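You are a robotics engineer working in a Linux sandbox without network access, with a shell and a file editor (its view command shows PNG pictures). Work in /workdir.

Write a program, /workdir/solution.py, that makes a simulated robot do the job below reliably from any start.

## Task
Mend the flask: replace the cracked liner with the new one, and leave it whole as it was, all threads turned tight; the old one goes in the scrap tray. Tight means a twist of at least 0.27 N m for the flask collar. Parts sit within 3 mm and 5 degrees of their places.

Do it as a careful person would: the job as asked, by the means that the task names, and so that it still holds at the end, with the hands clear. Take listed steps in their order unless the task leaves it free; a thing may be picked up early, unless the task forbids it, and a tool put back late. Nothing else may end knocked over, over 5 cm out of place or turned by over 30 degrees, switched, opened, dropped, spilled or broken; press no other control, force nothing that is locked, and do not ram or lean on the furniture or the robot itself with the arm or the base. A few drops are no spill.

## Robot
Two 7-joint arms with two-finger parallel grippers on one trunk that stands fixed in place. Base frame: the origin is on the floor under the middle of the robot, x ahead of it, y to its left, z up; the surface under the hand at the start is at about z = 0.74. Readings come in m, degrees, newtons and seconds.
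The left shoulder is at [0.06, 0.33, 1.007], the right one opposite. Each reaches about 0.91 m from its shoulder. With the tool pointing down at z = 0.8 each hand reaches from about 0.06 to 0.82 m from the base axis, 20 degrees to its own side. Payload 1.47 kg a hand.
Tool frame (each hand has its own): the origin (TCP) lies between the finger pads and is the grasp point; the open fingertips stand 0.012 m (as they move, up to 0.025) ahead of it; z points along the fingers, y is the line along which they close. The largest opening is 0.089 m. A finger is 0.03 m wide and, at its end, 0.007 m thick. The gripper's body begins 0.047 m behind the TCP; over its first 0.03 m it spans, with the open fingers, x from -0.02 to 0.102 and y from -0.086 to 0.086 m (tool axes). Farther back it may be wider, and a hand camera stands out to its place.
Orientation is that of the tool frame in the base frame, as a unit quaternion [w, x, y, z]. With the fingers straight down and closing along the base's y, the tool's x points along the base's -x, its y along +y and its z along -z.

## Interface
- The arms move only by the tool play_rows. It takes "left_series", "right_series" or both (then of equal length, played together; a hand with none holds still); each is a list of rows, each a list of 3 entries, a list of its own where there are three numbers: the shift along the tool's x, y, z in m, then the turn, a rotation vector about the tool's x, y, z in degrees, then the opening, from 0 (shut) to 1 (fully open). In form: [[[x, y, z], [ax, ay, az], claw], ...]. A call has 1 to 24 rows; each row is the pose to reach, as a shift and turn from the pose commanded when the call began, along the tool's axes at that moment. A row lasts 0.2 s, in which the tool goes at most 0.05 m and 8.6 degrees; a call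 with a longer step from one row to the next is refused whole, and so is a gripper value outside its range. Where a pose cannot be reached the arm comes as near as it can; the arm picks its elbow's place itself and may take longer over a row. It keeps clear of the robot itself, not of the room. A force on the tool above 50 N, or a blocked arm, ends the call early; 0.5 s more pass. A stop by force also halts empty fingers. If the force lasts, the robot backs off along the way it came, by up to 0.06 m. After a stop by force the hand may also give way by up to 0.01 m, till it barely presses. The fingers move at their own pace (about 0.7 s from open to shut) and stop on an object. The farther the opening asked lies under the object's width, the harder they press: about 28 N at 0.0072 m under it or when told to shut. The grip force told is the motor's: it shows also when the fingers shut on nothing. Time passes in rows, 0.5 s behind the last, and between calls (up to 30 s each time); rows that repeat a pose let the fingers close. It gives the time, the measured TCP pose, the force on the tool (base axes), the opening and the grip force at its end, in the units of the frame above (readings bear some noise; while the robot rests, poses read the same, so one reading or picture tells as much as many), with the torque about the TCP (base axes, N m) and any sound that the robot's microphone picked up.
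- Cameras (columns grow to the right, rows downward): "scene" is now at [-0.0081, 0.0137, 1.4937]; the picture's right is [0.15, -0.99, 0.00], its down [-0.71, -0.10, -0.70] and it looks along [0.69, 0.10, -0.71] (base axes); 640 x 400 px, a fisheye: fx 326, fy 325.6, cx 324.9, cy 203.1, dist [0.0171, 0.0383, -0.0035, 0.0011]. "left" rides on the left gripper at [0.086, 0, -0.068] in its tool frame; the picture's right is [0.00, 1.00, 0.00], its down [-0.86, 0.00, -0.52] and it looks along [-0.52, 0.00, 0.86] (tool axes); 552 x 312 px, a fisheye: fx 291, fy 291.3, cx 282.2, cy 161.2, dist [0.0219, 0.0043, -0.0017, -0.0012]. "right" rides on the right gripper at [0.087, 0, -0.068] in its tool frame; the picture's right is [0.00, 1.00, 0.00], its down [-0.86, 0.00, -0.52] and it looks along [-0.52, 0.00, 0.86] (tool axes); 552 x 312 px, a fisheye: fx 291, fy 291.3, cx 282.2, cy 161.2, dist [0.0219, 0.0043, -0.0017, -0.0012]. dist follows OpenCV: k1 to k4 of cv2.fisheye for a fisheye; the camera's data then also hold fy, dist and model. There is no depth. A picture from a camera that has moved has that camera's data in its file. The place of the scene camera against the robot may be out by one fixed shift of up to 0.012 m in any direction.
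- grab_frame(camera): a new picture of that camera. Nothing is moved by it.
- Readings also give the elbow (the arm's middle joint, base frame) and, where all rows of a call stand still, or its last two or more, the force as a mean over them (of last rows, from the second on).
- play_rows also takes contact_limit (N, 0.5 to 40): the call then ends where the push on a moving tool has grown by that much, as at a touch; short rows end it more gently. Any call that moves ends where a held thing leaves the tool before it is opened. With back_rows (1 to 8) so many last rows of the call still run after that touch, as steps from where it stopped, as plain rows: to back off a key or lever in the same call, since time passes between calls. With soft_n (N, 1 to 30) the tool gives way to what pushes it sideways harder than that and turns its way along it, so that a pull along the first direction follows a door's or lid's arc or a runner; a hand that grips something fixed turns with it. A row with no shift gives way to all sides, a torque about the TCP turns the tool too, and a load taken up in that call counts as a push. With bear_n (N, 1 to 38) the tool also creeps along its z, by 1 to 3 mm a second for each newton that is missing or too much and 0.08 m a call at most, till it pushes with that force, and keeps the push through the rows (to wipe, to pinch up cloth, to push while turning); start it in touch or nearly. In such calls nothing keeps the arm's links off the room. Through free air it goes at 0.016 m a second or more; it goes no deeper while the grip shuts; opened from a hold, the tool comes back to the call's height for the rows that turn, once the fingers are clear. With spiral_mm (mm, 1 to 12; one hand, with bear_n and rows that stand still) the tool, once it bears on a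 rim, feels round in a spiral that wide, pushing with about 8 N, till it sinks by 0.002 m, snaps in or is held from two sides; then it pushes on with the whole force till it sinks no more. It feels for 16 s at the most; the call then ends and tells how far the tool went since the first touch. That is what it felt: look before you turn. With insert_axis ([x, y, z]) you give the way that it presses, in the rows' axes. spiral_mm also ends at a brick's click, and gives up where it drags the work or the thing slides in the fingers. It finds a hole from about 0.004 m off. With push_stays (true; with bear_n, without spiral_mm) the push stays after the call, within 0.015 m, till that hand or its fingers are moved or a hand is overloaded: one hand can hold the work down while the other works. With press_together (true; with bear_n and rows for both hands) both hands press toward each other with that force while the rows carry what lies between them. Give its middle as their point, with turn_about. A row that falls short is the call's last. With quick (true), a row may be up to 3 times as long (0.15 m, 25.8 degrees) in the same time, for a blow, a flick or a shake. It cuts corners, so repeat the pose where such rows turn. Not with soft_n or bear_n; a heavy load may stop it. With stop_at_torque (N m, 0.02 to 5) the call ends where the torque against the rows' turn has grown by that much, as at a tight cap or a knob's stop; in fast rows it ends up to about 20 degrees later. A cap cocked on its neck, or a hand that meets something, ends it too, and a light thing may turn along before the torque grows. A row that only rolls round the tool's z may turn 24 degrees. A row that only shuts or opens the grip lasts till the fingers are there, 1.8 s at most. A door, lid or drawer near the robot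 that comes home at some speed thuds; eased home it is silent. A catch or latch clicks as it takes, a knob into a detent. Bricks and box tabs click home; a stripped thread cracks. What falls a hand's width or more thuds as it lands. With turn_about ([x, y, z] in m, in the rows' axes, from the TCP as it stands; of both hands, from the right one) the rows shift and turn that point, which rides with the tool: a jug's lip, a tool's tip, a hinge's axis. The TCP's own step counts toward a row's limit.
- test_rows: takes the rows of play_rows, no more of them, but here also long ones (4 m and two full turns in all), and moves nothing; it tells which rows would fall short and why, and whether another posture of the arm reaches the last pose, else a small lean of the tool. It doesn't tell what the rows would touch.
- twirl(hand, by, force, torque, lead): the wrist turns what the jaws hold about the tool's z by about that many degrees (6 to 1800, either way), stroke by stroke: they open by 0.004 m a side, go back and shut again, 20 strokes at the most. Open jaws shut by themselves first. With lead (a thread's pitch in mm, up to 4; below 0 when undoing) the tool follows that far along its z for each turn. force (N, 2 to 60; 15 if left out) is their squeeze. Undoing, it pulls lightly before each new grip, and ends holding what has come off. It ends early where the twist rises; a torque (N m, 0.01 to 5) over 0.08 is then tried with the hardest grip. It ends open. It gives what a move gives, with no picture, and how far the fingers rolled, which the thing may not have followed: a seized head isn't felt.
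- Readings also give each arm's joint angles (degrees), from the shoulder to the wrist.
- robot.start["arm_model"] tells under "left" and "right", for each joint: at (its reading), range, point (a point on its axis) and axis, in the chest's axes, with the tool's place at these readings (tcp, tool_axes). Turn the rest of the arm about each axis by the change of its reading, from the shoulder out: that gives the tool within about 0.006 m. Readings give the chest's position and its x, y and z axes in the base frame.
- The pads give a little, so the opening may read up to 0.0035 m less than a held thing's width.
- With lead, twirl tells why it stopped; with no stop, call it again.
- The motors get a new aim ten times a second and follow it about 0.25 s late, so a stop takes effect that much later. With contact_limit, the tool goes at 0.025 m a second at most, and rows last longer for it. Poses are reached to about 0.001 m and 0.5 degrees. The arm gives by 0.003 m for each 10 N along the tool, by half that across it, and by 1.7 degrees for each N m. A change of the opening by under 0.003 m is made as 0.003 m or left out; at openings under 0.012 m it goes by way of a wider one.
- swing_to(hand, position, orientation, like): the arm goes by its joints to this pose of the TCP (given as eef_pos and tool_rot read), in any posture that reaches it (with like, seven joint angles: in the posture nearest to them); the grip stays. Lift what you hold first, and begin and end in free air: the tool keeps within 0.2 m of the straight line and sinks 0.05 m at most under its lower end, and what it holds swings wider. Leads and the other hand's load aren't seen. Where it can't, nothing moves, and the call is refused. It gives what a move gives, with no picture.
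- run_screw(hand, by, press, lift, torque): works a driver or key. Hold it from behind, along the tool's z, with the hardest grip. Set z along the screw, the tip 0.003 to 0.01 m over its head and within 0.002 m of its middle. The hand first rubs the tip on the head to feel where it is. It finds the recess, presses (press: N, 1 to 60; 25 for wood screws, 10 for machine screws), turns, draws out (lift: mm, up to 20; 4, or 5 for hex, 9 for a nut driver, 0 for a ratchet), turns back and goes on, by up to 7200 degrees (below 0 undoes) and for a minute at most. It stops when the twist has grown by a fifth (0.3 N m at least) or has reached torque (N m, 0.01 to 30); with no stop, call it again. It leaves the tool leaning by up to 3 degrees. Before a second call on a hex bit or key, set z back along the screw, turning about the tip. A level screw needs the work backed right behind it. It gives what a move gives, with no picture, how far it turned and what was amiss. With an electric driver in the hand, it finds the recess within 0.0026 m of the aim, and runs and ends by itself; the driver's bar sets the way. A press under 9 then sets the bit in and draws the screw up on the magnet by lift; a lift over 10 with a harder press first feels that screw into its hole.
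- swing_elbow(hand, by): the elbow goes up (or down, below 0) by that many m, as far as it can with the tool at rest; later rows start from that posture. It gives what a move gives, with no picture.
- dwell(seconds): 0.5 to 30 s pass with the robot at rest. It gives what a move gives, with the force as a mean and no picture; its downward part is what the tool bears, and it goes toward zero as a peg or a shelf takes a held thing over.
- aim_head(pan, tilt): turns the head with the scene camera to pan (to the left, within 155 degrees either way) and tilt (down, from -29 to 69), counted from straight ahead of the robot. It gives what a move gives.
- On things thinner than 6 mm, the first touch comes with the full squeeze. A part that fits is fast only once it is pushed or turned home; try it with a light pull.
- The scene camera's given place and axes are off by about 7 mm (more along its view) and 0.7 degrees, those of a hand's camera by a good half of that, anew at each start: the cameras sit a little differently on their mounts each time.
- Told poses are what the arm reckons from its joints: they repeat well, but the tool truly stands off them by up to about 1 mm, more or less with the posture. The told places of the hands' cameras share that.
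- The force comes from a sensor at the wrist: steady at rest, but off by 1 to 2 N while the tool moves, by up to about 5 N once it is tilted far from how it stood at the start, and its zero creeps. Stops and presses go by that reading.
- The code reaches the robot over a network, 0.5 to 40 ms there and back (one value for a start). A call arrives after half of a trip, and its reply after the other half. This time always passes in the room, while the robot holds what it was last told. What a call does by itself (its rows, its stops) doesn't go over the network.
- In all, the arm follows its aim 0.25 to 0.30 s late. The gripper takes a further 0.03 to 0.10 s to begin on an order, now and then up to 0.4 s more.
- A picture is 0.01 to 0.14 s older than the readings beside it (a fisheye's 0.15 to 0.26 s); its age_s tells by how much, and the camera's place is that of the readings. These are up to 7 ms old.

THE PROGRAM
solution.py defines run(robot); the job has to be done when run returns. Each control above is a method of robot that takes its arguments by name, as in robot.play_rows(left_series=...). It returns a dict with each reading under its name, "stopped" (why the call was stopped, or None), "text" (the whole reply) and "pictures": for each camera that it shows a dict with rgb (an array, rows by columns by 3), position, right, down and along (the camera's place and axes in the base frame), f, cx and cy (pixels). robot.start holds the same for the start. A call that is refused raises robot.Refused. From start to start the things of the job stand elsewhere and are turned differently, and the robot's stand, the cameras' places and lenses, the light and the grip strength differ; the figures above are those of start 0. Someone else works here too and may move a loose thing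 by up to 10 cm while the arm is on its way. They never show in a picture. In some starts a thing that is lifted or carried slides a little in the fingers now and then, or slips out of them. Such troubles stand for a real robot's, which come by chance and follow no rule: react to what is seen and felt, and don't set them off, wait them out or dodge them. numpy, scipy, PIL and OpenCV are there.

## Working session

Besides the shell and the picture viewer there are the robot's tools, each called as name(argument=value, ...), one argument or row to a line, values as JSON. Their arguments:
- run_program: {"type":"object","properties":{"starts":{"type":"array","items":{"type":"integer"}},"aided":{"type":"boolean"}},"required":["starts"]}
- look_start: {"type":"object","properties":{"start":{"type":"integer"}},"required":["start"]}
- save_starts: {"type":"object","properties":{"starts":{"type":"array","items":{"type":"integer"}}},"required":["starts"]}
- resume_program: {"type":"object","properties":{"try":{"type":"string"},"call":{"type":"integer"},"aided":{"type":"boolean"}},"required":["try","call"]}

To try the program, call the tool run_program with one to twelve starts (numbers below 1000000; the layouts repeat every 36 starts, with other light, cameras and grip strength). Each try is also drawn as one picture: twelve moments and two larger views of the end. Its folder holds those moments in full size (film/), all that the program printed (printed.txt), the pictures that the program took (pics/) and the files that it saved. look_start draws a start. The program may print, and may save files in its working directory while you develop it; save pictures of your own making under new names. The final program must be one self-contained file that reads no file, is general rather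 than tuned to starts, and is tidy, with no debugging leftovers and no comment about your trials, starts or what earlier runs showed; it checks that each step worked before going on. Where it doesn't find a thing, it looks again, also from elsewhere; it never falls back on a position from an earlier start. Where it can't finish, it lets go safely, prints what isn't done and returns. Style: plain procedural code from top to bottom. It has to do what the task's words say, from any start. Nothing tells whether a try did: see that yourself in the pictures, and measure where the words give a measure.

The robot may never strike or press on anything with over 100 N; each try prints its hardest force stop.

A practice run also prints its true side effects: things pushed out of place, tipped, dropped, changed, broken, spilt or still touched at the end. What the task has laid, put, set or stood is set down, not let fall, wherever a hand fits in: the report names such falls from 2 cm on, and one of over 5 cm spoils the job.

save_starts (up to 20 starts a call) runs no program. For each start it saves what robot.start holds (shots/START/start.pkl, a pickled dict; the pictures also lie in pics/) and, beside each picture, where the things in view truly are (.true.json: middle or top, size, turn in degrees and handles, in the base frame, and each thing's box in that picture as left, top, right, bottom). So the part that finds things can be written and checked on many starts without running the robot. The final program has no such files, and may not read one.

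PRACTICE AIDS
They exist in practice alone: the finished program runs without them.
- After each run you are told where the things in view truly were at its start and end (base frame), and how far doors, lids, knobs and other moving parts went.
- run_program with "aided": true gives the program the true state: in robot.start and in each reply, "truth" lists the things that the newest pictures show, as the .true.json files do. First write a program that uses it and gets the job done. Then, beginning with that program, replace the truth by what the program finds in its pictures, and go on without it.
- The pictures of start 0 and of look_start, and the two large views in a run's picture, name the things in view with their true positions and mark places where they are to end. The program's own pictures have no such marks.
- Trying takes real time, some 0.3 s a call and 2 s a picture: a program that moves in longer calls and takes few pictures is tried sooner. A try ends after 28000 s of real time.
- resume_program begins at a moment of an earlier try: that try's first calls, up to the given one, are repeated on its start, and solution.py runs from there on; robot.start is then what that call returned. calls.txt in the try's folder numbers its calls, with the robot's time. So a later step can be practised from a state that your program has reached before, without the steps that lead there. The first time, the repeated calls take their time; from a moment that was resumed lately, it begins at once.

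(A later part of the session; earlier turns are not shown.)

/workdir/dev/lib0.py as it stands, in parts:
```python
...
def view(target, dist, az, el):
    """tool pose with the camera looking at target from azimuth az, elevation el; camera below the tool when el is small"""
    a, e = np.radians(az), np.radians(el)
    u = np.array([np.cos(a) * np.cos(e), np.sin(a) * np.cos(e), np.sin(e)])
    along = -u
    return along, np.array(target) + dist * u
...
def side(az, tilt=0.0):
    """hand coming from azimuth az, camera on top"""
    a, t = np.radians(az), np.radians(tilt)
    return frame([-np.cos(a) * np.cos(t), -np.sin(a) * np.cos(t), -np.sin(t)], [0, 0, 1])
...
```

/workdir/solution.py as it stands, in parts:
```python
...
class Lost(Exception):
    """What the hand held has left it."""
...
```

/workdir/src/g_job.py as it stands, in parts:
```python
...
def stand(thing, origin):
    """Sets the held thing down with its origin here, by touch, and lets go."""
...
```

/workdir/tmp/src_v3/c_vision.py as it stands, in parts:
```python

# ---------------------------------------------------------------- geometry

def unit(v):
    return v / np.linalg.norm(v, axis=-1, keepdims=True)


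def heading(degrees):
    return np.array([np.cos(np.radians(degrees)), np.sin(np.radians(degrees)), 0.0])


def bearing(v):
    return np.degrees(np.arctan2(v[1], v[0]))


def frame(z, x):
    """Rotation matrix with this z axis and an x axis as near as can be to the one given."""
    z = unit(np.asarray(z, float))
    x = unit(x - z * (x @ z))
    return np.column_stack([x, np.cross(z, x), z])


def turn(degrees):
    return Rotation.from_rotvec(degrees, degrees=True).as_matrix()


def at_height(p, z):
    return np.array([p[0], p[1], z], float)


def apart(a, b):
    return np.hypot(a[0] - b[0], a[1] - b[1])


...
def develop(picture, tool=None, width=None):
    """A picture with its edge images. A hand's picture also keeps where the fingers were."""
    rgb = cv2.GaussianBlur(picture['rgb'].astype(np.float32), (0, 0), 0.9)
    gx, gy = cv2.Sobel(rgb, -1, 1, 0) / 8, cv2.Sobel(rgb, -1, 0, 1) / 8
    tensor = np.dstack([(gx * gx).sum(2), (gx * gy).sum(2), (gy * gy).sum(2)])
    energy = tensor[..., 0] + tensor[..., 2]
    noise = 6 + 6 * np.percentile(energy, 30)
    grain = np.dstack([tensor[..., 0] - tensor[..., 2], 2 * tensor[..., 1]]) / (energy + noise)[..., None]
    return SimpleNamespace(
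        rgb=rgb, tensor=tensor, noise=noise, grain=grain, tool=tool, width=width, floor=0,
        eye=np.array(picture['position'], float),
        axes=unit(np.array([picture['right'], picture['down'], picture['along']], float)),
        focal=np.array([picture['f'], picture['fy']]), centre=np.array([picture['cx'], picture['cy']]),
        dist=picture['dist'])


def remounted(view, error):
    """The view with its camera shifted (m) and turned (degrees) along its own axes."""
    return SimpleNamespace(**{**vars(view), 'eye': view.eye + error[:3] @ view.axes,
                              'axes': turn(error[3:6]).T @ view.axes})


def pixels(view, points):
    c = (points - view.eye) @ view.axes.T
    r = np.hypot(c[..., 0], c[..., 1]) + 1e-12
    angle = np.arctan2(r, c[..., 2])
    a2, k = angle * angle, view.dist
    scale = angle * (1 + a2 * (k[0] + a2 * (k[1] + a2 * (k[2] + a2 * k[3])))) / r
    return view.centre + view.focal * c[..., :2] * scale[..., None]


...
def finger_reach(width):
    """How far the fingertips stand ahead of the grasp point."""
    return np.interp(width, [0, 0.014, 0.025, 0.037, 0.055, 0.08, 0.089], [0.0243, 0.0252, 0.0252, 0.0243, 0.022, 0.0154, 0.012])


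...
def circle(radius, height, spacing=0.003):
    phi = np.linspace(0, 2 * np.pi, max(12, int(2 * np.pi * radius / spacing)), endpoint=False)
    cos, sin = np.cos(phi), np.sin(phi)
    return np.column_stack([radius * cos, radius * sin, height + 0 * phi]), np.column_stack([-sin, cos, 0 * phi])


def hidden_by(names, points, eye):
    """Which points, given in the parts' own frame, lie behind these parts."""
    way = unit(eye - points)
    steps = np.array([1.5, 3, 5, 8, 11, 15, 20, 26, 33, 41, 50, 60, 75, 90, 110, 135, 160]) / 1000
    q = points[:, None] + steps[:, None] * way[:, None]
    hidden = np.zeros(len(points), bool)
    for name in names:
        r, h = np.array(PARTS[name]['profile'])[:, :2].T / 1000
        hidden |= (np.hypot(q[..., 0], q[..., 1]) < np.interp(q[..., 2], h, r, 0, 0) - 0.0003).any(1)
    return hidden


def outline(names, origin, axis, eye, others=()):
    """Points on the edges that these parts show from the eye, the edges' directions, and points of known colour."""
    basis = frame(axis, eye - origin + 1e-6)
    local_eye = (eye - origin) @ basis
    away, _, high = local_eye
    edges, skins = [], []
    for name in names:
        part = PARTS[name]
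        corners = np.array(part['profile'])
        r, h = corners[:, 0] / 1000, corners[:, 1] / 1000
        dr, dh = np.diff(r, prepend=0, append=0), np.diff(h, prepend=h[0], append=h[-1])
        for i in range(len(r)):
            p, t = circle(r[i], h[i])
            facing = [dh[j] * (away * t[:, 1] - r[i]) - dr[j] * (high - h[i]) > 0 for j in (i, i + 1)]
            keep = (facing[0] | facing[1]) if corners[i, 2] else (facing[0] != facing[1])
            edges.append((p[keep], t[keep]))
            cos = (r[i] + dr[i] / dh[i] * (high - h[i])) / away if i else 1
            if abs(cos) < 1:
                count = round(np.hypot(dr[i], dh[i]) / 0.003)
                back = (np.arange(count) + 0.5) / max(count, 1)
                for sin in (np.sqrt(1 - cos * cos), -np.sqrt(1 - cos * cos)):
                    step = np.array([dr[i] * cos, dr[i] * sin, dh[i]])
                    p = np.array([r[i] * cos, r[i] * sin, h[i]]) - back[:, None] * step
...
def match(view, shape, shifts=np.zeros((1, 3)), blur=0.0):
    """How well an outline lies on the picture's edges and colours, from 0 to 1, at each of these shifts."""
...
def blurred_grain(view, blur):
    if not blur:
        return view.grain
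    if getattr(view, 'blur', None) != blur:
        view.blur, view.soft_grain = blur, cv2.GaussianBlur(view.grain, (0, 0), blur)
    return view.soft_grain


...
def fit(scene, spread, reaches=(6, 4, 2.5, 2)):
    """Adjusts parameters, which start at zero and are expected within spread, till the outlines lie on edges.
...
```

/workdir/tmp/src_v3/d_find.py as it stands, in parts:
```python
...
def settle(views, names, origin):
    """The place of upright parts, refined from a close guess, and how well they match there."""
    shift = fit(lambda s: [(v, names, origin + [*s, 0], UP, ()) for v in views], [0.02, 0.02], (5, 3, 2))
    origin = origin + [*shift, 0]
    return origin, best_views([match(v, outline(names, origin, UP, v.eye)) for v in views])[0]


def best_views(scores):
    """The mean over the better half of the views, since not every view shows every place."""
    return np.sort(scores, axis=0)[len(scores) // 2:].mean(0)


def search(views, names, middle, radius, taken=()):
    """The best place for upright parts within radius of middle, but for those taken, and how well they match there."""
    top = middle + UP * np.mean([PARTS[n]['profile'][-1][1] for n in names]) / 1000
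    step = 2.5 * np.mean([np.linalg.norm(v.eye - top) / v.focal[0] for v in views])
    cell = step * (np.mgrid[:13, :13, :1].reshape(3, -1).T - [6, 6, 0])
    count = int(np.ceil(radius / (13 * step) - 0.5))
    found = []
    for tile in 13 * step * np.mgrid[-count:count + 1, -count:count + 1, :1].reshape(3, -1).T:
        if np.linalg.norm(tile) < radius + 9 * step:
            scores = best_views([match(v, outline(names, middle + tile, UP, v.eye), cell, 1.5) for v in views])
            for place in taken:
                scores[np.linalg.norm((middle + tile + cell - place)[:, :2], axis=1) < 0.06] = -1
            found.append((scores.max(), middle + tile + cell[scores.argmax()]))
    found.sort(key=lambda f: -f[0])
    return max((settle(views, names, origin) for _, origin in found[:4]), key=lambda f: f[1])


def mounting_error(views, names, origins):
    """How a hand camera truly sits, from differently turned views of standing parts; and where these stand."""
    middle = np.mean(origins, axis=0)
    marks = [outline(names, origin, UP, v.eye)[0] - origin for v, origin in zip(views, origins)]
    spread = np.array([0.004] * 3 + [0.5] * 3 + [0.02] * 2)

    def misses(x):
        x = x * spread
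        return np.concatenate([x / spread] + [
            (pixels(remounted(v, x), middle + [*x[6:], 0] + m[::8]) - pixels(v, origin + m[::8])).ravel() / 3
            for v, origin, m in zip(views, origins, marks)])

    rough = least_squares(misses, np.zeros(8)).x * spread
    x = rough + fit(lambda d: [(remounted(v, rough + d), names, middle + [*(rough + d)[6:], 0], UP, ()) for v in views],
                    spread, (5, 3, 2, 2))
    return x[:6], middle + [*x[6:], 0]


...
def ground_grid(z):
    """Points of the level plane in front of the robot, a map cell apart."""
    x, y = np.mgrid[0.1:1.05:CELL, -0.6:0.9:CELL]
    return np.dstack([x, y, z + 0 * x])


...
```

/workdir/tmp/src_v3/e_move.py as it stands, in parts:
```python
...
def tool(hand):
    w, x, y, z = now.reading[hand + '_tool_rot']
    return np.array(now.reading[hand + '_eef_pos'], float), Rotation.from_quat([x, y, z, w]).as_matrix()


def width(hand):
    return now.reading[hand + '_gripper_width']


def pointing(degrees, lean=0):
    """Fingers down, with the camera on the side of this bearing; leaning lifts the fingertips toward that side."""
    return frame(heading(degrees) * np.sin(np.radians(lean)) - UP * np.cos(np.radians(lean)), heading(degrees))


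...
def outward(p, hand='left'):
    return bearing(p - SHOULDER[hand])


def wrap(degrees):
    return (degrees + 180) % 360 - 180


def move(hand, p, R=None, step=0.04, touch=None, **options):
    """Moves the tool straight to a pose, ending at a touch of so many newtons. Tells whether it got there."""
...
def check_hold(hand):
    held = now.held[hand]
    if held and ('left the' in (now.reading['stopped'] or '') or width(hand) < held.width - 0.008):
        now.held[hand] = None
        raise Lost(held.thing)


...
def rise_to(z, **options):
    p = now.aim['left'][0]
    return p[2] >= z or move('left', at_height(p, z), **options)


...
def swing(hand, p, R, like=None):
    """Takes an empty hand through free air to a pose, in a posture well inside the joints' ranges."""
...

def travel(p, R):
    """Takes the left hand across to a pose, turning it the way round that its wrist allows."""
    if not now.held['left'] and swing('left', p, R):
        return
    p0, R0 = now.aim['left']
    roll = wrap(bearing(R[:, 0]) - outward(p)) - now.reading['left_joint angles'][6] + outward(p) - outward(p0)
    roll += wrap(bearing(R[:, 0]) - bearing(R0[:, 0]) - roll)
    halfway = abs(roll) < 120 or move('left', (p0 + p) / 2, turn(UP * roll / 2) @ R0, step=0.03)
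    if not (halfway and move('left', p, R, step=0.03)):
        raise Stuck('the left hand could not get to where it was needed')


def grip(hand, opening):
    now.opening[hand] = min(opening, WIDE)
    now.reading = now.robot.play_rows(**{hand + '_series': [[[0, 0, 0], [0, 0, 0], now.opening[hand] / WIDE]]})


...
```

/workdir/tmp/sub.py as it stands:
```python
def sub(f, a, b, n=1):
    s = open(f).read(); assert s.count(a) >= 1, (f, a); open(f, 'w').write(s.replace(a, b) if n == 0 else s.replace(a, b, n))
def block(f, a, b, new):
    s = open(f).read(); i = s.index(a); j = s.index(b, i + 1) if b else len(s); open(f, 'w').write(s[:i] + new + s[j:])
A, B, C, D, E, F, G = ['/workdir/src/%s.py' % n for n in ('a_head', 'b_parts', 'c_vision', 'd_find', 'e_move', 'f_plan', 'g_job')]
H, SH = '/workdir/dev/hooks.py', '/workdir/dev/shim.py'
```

```bash
cd /workdir && cat > src/a_head.py <<'E'
"""Mend the flask: swap its cracked liner for the new one.

The right hand holds the shell from the side at a clear work spot. The left hand takes the flask apart and builds it
up again. Parts are found by fitting their outlines, as bodies of revolution, to the edges in the pictures.
"""
from types import SimpleNamespace

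import cv2
import numpy as np
from scipy import ndimage
from scipy.optimize import least_squares
from scipy.spatial.transform import Rotation

UP = np.array([0.0, 0.0, 1.0])
TABLE = 0.740
TRAY = (0.125, 0.06)                      # half its length and width
TRAY_FLOOR, TRAY_RIM = 0.744, 0.768
CELL = 0.004                              # of the map of the table
SHOULDER = {'left': np.array([0.06, 0.33, 1.007]), 'right': np.array([0.06, -0.33, 1.007])}
WIDE = 0.0889                             # the grippers' full opening
SIDE_GRIP = TABLE + 0.080                 # the fingers pass between the handle's bars at this height
SIDE_POSTURE = [-28, 76, 60, 130, 153, 62, 125]   # right arm with its wrist housing turned up, off the table
DIP = 7                                   # the right hand dips by this much to keep its wrist over the tray's rim
LEAN = 30                                 # the left hand leans by this much to reach the liners

E
cat > src/b_parts.py <<'E'
# Each part as it sits in the whole flask, in mm: the profile's corners (radius, height over the flask's foot,
# 1 for a crease that shows as an edge), further circles that show, and circles on which its colour shows.
PARTS = {
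    'shell': dict(profile=[(43, 0, 1), (43, 5, 1), (40, 6, 1), (40, 122, 1), (38, 122.1, 1), (38, 136, 1)],
                  circles=[(35, 136)], colour='orange', skin=[(40, 40), (40, 105)]),
    'liner': dict(profile=[(26, 8, 0), (32.5, 20, 0), (32.5, 136, 1), (16.2, 162, 1), (16.1, 184.5, 0), (15, 186, 0)],
                  circles=[(12.4, 185.5)], colour=None, skin=[]),
    'seal': dict(profile=[(22.3, 158, 1), (22.3, 170, 1)],
                 circles=[(17.3, 158), (17.3, 170)], colour='cream', skin=[(20, 158), (20, 170)]),
    'collar': dict(profile=[(41, 122, 1), (41, 140, 0), (39, 148, 0), (34, 160, 0), (25, 176, 1), (24, 176.1, 0),
                            (24, 194, 1)],
                   circles=[(17, 194)], colour='black', skin=[(30, 122), (36, 156), (20, 194)]),
    'stopper': dict(profile=[(10, 174, 1), (12.5, 194, 0), (19.4, 194.1, 1), (19.4, 209, 0), (17, 212, 0)],
                    circles=[], colour='red', skin=[(16, 194), (20, 203), (12, 212)]),
    'cup': dict(profile=[(28.3, 176, 1), (27.5, 220, 0), (25.5, 222, 0)],
                circles=[(25.5, 176)], colour='orange', skin=[(15, 176), (28, 200), (15, 222)]),
}
WHOLE = ['shell', 'collar', 'cup']

# How each part is handled. Lengths are in m, heights count from the flask's foot.
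#   grip, beside: the grasp point's height and its distance from the part's axis (the seal is taken by its wall)
#   gape, width:  the opening before and after gripping
#   sure:         the match from which on a close look is believed
#   guide, play:  the parts on which it is centred, and how far off it still goes in
#   entry, rest:  how far over its place it first meets the flask, and how far the hand can lower it unforced
#   span, push:   the opening and the force (N) with which the fingertips press on its top
#   lies, waists: the slopes (degrees) at which it comes to lie, and the heights at which it can then be gripped
HANDLING = {
    'cup': SimpleNamespace(grip=0.209, beside=0, gape=0.081, width=0.0558, sure=0.7, guide=['collar', 'stopper'],
                           play=0.0017, entry=0.037, rest=0, span=0, push=8, lies=[-1], waists=[0.203]),
    'stopper': SimpleNamespace(grip=0.2205, beside=0, gape=0.064, width=0.0392, sure=0.7, guide=['collar'],
                               play=0.002, entry=0.021, rest=0.007, span=0, push=30, lies=[0, 25], waists=[0.204]),
    'collar': SimpleNamespace(grip=0.202, beside=0, gape=0.073, width=0.048, sure=0.55, guide=['liner'],
                              play=0.0008, entry=0.066, rest=0.01, span=0.033, push=3, lies=[-17], waists=[0.14]),
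    'seal': SimpleNamespace(grip=0.1872, beside=-0.015, gape=0.023, width=0.0115, sure=0.65, guide=['liner'],
                            play=0.0012, entry=0.03, rest=0.024, span=0.039, push=3, lies=[0], waists=[]),
    'liner': SimpleNamespace(grip=0.191, beside=0, gape=0.058, width=0.0329, sure=0.45, guide=['shell'],
                             play=0.003, entry=0.129, rest=0, span=0.022, push=3, lies=[0], waists=[0.1, 0.045]),
}

# What is known at present: readings, where things are, what the hands hold.
now = SimpleNamespace()


class Stuck(Exception):
    """The job cannot go on."""


class Astray(Exception):
    """A thing has left the hand, or is not where it should be."""


def part_of(thing):
    return thing.split()[-1]


def ways(thing):
    return HANDLING[part_of(thing)]


def profile(thing):
    """The radii and heights of a thing's corners, in m."""
    return np.array(PARTS[part_of(thing)]['profile'])[:, :2].T / 1000


def extent(thing):
    """The radius of a thing and the heights of its foot and top over its origin."""
    radii, heights = profile(thing)
    return radii.max(), heights[0], heights[-1]


def mid_height(thing):
    return np.mean(extent(thing)[1:])


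def within(thing, points, margin):
    """Which points, given in a thing's own frame, lie inside it or within margin of its side."""
    radii, heights = profile(thing)
    return np.hypot(points[..., 0], points[..., 1]) < np.interp(points[..., 2], heights, radii + margin, 0, 0)
E
python3 - <<'E'
import sys; sys.path.insert(0,'tmp')
from sub import *
sub(C, '''def at_height(p, z):''', '''def swivel(a, b):
    """The least turn that takes the direction a to the direction b."""
    about = np.cross(a, b) + 1e-12
    return turn(unit(about) * np.degrees(np.arctan2(np.linalg.norm(about), a @ b)))


def wrap(degrees):
    return (degrees + 180) % 360 - 180


def at_height(p, z):''')
sub(C, '''# ---------------------------------------------------------------- geometry''', '''# ---------------------------------------------------------------- geometry''')
sub(C, '''def pixels(view, points):''', '''def without(view, cylinders):
    """The view with the edges wiped out where it shows these upright cylinders (x, y, radius, top)."""
    keep = np.ones(view.rgb.shape[:2] + (1,), np.float32)
    for x, y, radius, top in cylinders:
        rims = np.concatenate([circle(radius, z, 0.015)[0] for z in (TABLE, top)]) + [x, y, 0]
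        cv2.fillConvexPoly(keep, cv2.convexHull(pixels(view, rims).astype(np.int32)), 0)
    return SimpleNamespace(**{**vars(view), 'grain': view.grain * keep, 'tensor': view.tensor * keep, 'blur': 0})


def pixels(view, points):''')
sub(C, "tool=tool, width=width, floor=0,", "blur=0, tool=tool, width=width, floor=0,")
sub(C, "if getattr(view, 'blur', None) != blur:", "if view.blur != blur:")
block(C, "    hidden = np.zeros(len(points), bool)\n", "def outline(", "    return np.any([within(name, q, -0.0003).any(1) for name in names], axis=0)\n\n\n")
sub(C, '''        corners = np.array(part['profile'])
        r, h = corners[:, 0] / 1000, corners[:, 1] / 1000
''', '''        r, h = profile(name)
''')
sub(C, "if corners[i, 2] else", "if part['profile'][i][2] else")
s=open(C).read()
if not s.startswith('\n\n'): open(C,'w').write('\n'+s)

block(D, "def search(", "def mounting_error(", '''def scan(views, names, origin, axis, radius, taken=()):
    """Rough places, the best first, for parts shifted level by up to radius, but not to the places taken."""
    top = origin + axis * np.mean([extent(name)[2] for name in names])
    step = 2.5 * np.mean([np.linalg.norm(v.eye - top) / v.focal[0] for v in views])
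    cell = step * (np.mgrid[:13, :13, :1].reshape(3, -1).T - [6, 6, 0])
    count = int(np.ceil(radius / (13 * step) - 0.5))
    found = []
    for tile in 13 * step * np.mgrid[-count:count + 1, -count:count + 1, :1].reshape(3, -1).T:
        if np.linalg.norm(tile) < radius + 9 * step:
            scores = best_views([match(v, outline(names, origin + tile, axis, v.eye), cell, 1.5) for v in views])
            for place in taken:
                scores[np.linalg.norm((origin + tile + cell - place)[:, :2], axis=1) < 0.06] = -1
            found.append((origin + tile + cell[scores.argmax()], scores.max()))
    return sorted(found, key=lambda f: -f[1])


def search(views, names, near, radius, taken=()):
    """The best place for upright parts within radius of near, and how well they match there."""
    rough = scan(views, names, near, UP, radius, taken)[:4]
    return max((settle(views, names, origin) for origin, _ in rough), key=lambda f: f[1])


def resting_poses(thing, spot):
    """The ways (origin, axis) in which a thing may rest on a level top with its middle over this spot."""
    radii, heights = profile(thing)
    axes = [UP] if part_of(thing) in ('liner', 'seal') else [UP, -UP]
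    axes += [unit(heading(degrees) + UP * np.tan(np.radians(slope)))
             for slope in ways(thing).lies for degrees in range(0, 360, 20)]
    lowest = [(heights * axis[2] - radii * np.hypot(axis[0], axis[1])).min() for axis in axes]
    return [(at_height(spot - axis * mid_height(thing), spot[2] - low), axis) for axis, low in zip(axes, lowest)]


def settle_freely(views, thing, origin, axis):
    """A thing's pose, refined from a close guess, with its match and the weight of the edges that speak for it."""
    names, height, across = [part_of(thing)], mid_height(thing), frame(axis, np.array([0.9, 0.3, 0.2]))[:, :2]

    def pose(x):
        tilted = unit(axis + across @ x[3:])
        return origin + x[:3] + height * (axis - tilted), tilted

    origin, axis = pose(fit(lambda x: [(v, names, *pose(x), ()) for v in views], [0.01, 0.01, 0.01, 0.2, 0.2]))
    shapes = [outline(names, origin, axis, v.eye) for v in views]
    scores = np.array([match(v, shape)[0] for v, shape in zip(views, shapes)])
    return SimpleNamespace(origin=origin, axis=axis, middle=origin + height * axis, score=best_views(scores),
                           weight=(scores - 0.3) @ [len(shape[0]) for shape in shapes])


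def search_freely(views, thing, poses, radius):
    """The likeliest pose of a thing, from these poses shifted level by up to radius."""
    rough = [(*scan(views, [part_of(thing)], origin, axis, radius)[0], axis) for origin, axis in poses]
    rough.sort(key=lambda r: -r[1])
    return max((settle_freely(views, thing, origin, axis) for origin, _, axis in rough[:8]), key=lambda f: f.weight)


''')
sub(D, '''    return x[:6], middle + [*x[6:], 0]
''', '''    origin = middle + [*x[6:], 0]
    views = [remounted(v, x) for v in views]
    return x[:6], origin, np.mean([match(v, outline(names, origin, UP, v.eye)) for v in views])
''')
sub(D, '''"""How a hand camera truly sits, from differently turned views of standing parts; and where these stand."""''',
 '''"""How a hand camera truly sits, from differently turned views of standing parts; their place and match."""''')

sub(E, '''def wrap(degrees):
    return (degrees + 180) % 360 - 180


''', '')
sub(E, "raise Lost(held.thing)", "raise Astray('the %s left the hand' % held.thing)")
block(E, "def travel(", "def grip(", "")
E
cat > src/f_plan.py <<'E'


# ---------------------------------------------------------------- places and paths

def from_tray(points):
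    """How far points lie outside the tray's rim; below zero inside it."""
    along = heading(now.tray[1])
    offset = points - now.tray[0]
    a, b = np.abs(offset @ along) - TRAY[0], np.abs(offset @ np.cross(UP, along)) - TRAY[1]
    return np.hypot(np.maximum(a, 0), np.maximum(b, 0)) + np.minimum(np.maximum(a, b), 0)


def from_line(points, a, b):
    way = (b - a)[..., :2]
    offset = (points - a)[..., :2]
    share = np.clip((offset * way).sum(-1) / ((way * way).sum(-1) + 1e-9), 0, 1)
    return np.linalg.norm(offset - share[..., None] * way, axis=-1)


def bare_spots(radius):
    """Points of the table with at least this much bare table around them."""
    return ground_grid(TABLE)[::2, ::2][ndimage.distance_transform_edt(now.bare)[::2, ::2] * CELL > radius]


def obstacles(but=None):
    """What stands about, the flask and the right hand at it, as upright cylinders (x, y, radius, top)."""
    things = [(origin, extent(t)[0], origin[2] + extent(t)[2]) for t, origin in now.places.items() if t != but]
    things += [(now.flask, 0.045, TABLE + max(extent(t)[2] for t in now.stack)),
               (now.flask + 0.07 * heading(now.handle), 0.025, TABLE + 0.115)]
    if apart(tool('right')[0], now.flask) < 0.1:
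        across = heading(now.side + 90)
        things += [(now.flask + back * heading(now.side) + aside * across, radius, TABLE + top)
                   for back, aside, radius, top in ((0.015, 0.04, 0.025, 0.1), (0.015, -0.04, 0.025, 0.1),
                                                    (0.07, 0.055, 0.035, 0.11), (0.07, -0.055, 0.035, 0.11),
                                                    (0.08, 0, 0.045, 0.19), (0.14, 0, 0.07, 0.19),
                                                    (0.21, 0, 0.07, 0.19), (0.28, 0, 0.07, 0.25))]
    return np.array([(p[0], p[1], radius, top) for p, radius, top in things])


def hand_hull(opening):
    """Points on the outside of a hand, in its tool frame: twelve on the fingers, then those of its body."""
    fingers = [(x, side * (opening / 2 + out), z) for x in (-0.015, 0.015) for side in (-1, 1)
               for out, z in ((0.007, finger_reach(opening)), (0.017, 0.005), (0.025, -0.02))]
    body = np.mgrid[-0.02:0.03:3j, -0.086:0.086:9j, -0.047:-0.077:2j].reshape(3, -1).T
    camera = np.mgrid[0.054:0.102:3j, -0.035:0.035:3j, -0.047:-0.077:2j].reshape(3, -1).T
    return np.concatenate([fingers, body, camera] + [circle(0.055, z, 0.025)[0] for z in (-0.11, -0.16, -0.21)])


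def left_hull():
    """Points on the outside of the left hand and of what it holds, in its tool frame."""
    held, points = now.held['left'], hand_hull(width('left'))
    if not held:
        return points
    rims = np.concatenate([circle(r, h, 0.015)[0] for r, h in profile(held.thing).T])
    return np.concatenate([points, held.origin + rims @ frame(held.axis, np.array([0.1, 0.9, 0.2])).T])


def room_around(points, cylinders):
    """The least gap between points and upright cylinders."""
    x, y, radius, top = cylinders.T
    return np.maximum(np.hypot(points[:, :1] - x, points[:, 1:2] - y) - radius, points[:, 2:] - top).min()


def clear_height(p, R):
    """The height at which the left hand, with what it holds, is well clear of all that stands near this place."""
    points = at_height(p, 0) + left_hull() @ R.T
    x, y, radius, top = obstacles().T
    near = np.hypot(points[:, :1] - x, points[:, 1:2] - y) < radius + 0.025
    return (np.where(near, top + 0.02, TABLE + 0.05).max(1) - points[:, 2]).max()


def go_to(p, R):
    """Brings the left hand to a pose from above, over all that is in its way, turning it as its wrist allows."""
    if not now.held['left'] and apart(now.aim['left'][0], p) > 0.05:
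        rise_to(1.03)
        swing('left', at_height(p, max(p[2], 1.03)), R)
    p0, R0 = now.aim['left']
    roll = wrap(bearing(R[:, 0]) - outward(p)) - now.reading['left_joint angles'][6] + outward(p) - outward(p0)
    roll += wrap(bearing(R[:, 0]) - bearing(R0[:, 0]) - roll)
    lean = Rotation.from_matrix(R0.T @ turn(-UP * roll) @ R).as_rotvec(degrees=True)
    legs = int(np.ceil(max((apart(p0, p) - 0.012) / 0.07, (abs(roll) - 5) / 90, (np.linalg.norm(lean) - 5) / 90, 0)))
    poses = [(p0 + s * (p - p0), turn(UP * roll * s) @ R0 @ turn(lean * s)) for s in np.linspace(0, 1, 3 * legs + 1)]
    heights = ndimage.maximum_filter1d([max(clear_height(*pose), min(p0[2], p[2])) for pose in poses], 7)
    if legs:
        rise_to(heights[0], step=0.02)
    for q, Q in [(at_height(q, z), Q) for (q, Q), z in zip(poses, heights)][3::3] + [(p, R)]:
        if not move('left', q, Q, step=0.025):
            raise Stuck('the left hand could not get to where it was needed')


def hand_bearing(thing, origin):
    """The bearing for the left hand's camera that leaves most room for taking a thing here, and that room."""
    way, cylinders = ways(thing), obstacles(thing)
    hull = hand_hull(max(way.gape, 0.06)) + [0, way.beside, 0]
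    rolls = np.arange(-140, 141, 10)
    room = np.array([room_around(origin + UP * way.grip + hull @ pointing(outward(origin) + roll).T, cylinders)
                     for roll in rolls])
    handy = now.reading['left_joint angles'][6] if now.held['left'] else -90
    best = (np.minimum(room, 0.035) - 2e-5 * np.abs(rolls - handy)).argmax()
    return outward(origin) + rolls[best], room[best]


def work_spot():
    """A clear place for the flask that both hands reach well."""
    spots = bare_spots(0.055)
    wrists = spots + 0.15 * unit(at_height(SHOULDER['right'], TABLE) - spots)
    spots = spots[(spots[:, 0] > 0.36) & (from_tray(spots) > 0.09) & (from_tray(wrists) > 0.07)
                  & (np.linalg.norm((spots - now.places['new liner'])[:, :2], axis=1) > 0.19)]
    cost = np.linalg.norm(spots - [0.44, 0.08, TABLE], axis=1)
    if not len(spots) or cost.min() > 0.15:
        raise Stuck('there is no clear spot to work at')
    return spots[cost.argmin()]


def parking_spot(thing, nearest=0.27, farthest=0.60):
    """A spot of bare table near the flask, so far from the left shoulder, with room for a thing and the hand."""
    radius, foot, _ = extent(thing)
    tall = part_of(thing) == 'liner'
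    spots = bare_spots(max(radius + 0.025, 0.05))
    reach = np.linalg.norm((spots - SHOULDER['left'])[:, :2], axis=1)
    spots = spots[(reach > max(nearest, 0.40 * tall)) & (reach < farthest + 0.12 * tall)]
    room = np.minimum(from_line(spots, now.flask, now.flask + heading(now.side)) - 0.19,
                      spots[:, 1] - now.flask[1] + 0.02)
    for other, origin in now.places.items():
        gap = 0.17 if tall or part_of(other) == 'liner' else radius + extent(other)[0] + 0.045
        room = np.minimum(room, np.linalg.norm((spots - origin)[:, :2], axis=1) - gap)
        if tall and part_of(other) == 'liner':
            room = np.minimum(room, from_line(spots, now.flask, origin) - 0.13)
            room = np.minimum(room, from_line(origin, now.flask, spots) - 0.13)
    if tall:
        room = np.minimum(room, from_line(spots, now.flask, now.home) - 0.17)
    cost = np.linalg.norm(spots - now.flask, axis=1) + 20 * np.maximum(-room, 0)
    for i in np.argsort(cost)[:400]:
        if room[i] > -0.05 and (tall or hand_bearing(thing, spots[i] - UP * foot)[1] > 0.02):
            return spots[i]
    raise Stuck('there is no room to put the %s down' % thing)
E
sed -n '/def load/,$p' src/e_move.py
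```

```text
def load():
    """The weight on the left wrist, up to a constant."""
    pause()
    return -now.reading['left_mean force'][2]


def look(camera):
    pause()
    picture = now.robot.grab_frame(camera=camera)['pictures'][camera]
    if camera == 'scene':
        return develop(picture)
    return remounted(develop(picture, tool(camera), width(camera)), now.mount[camera])
```

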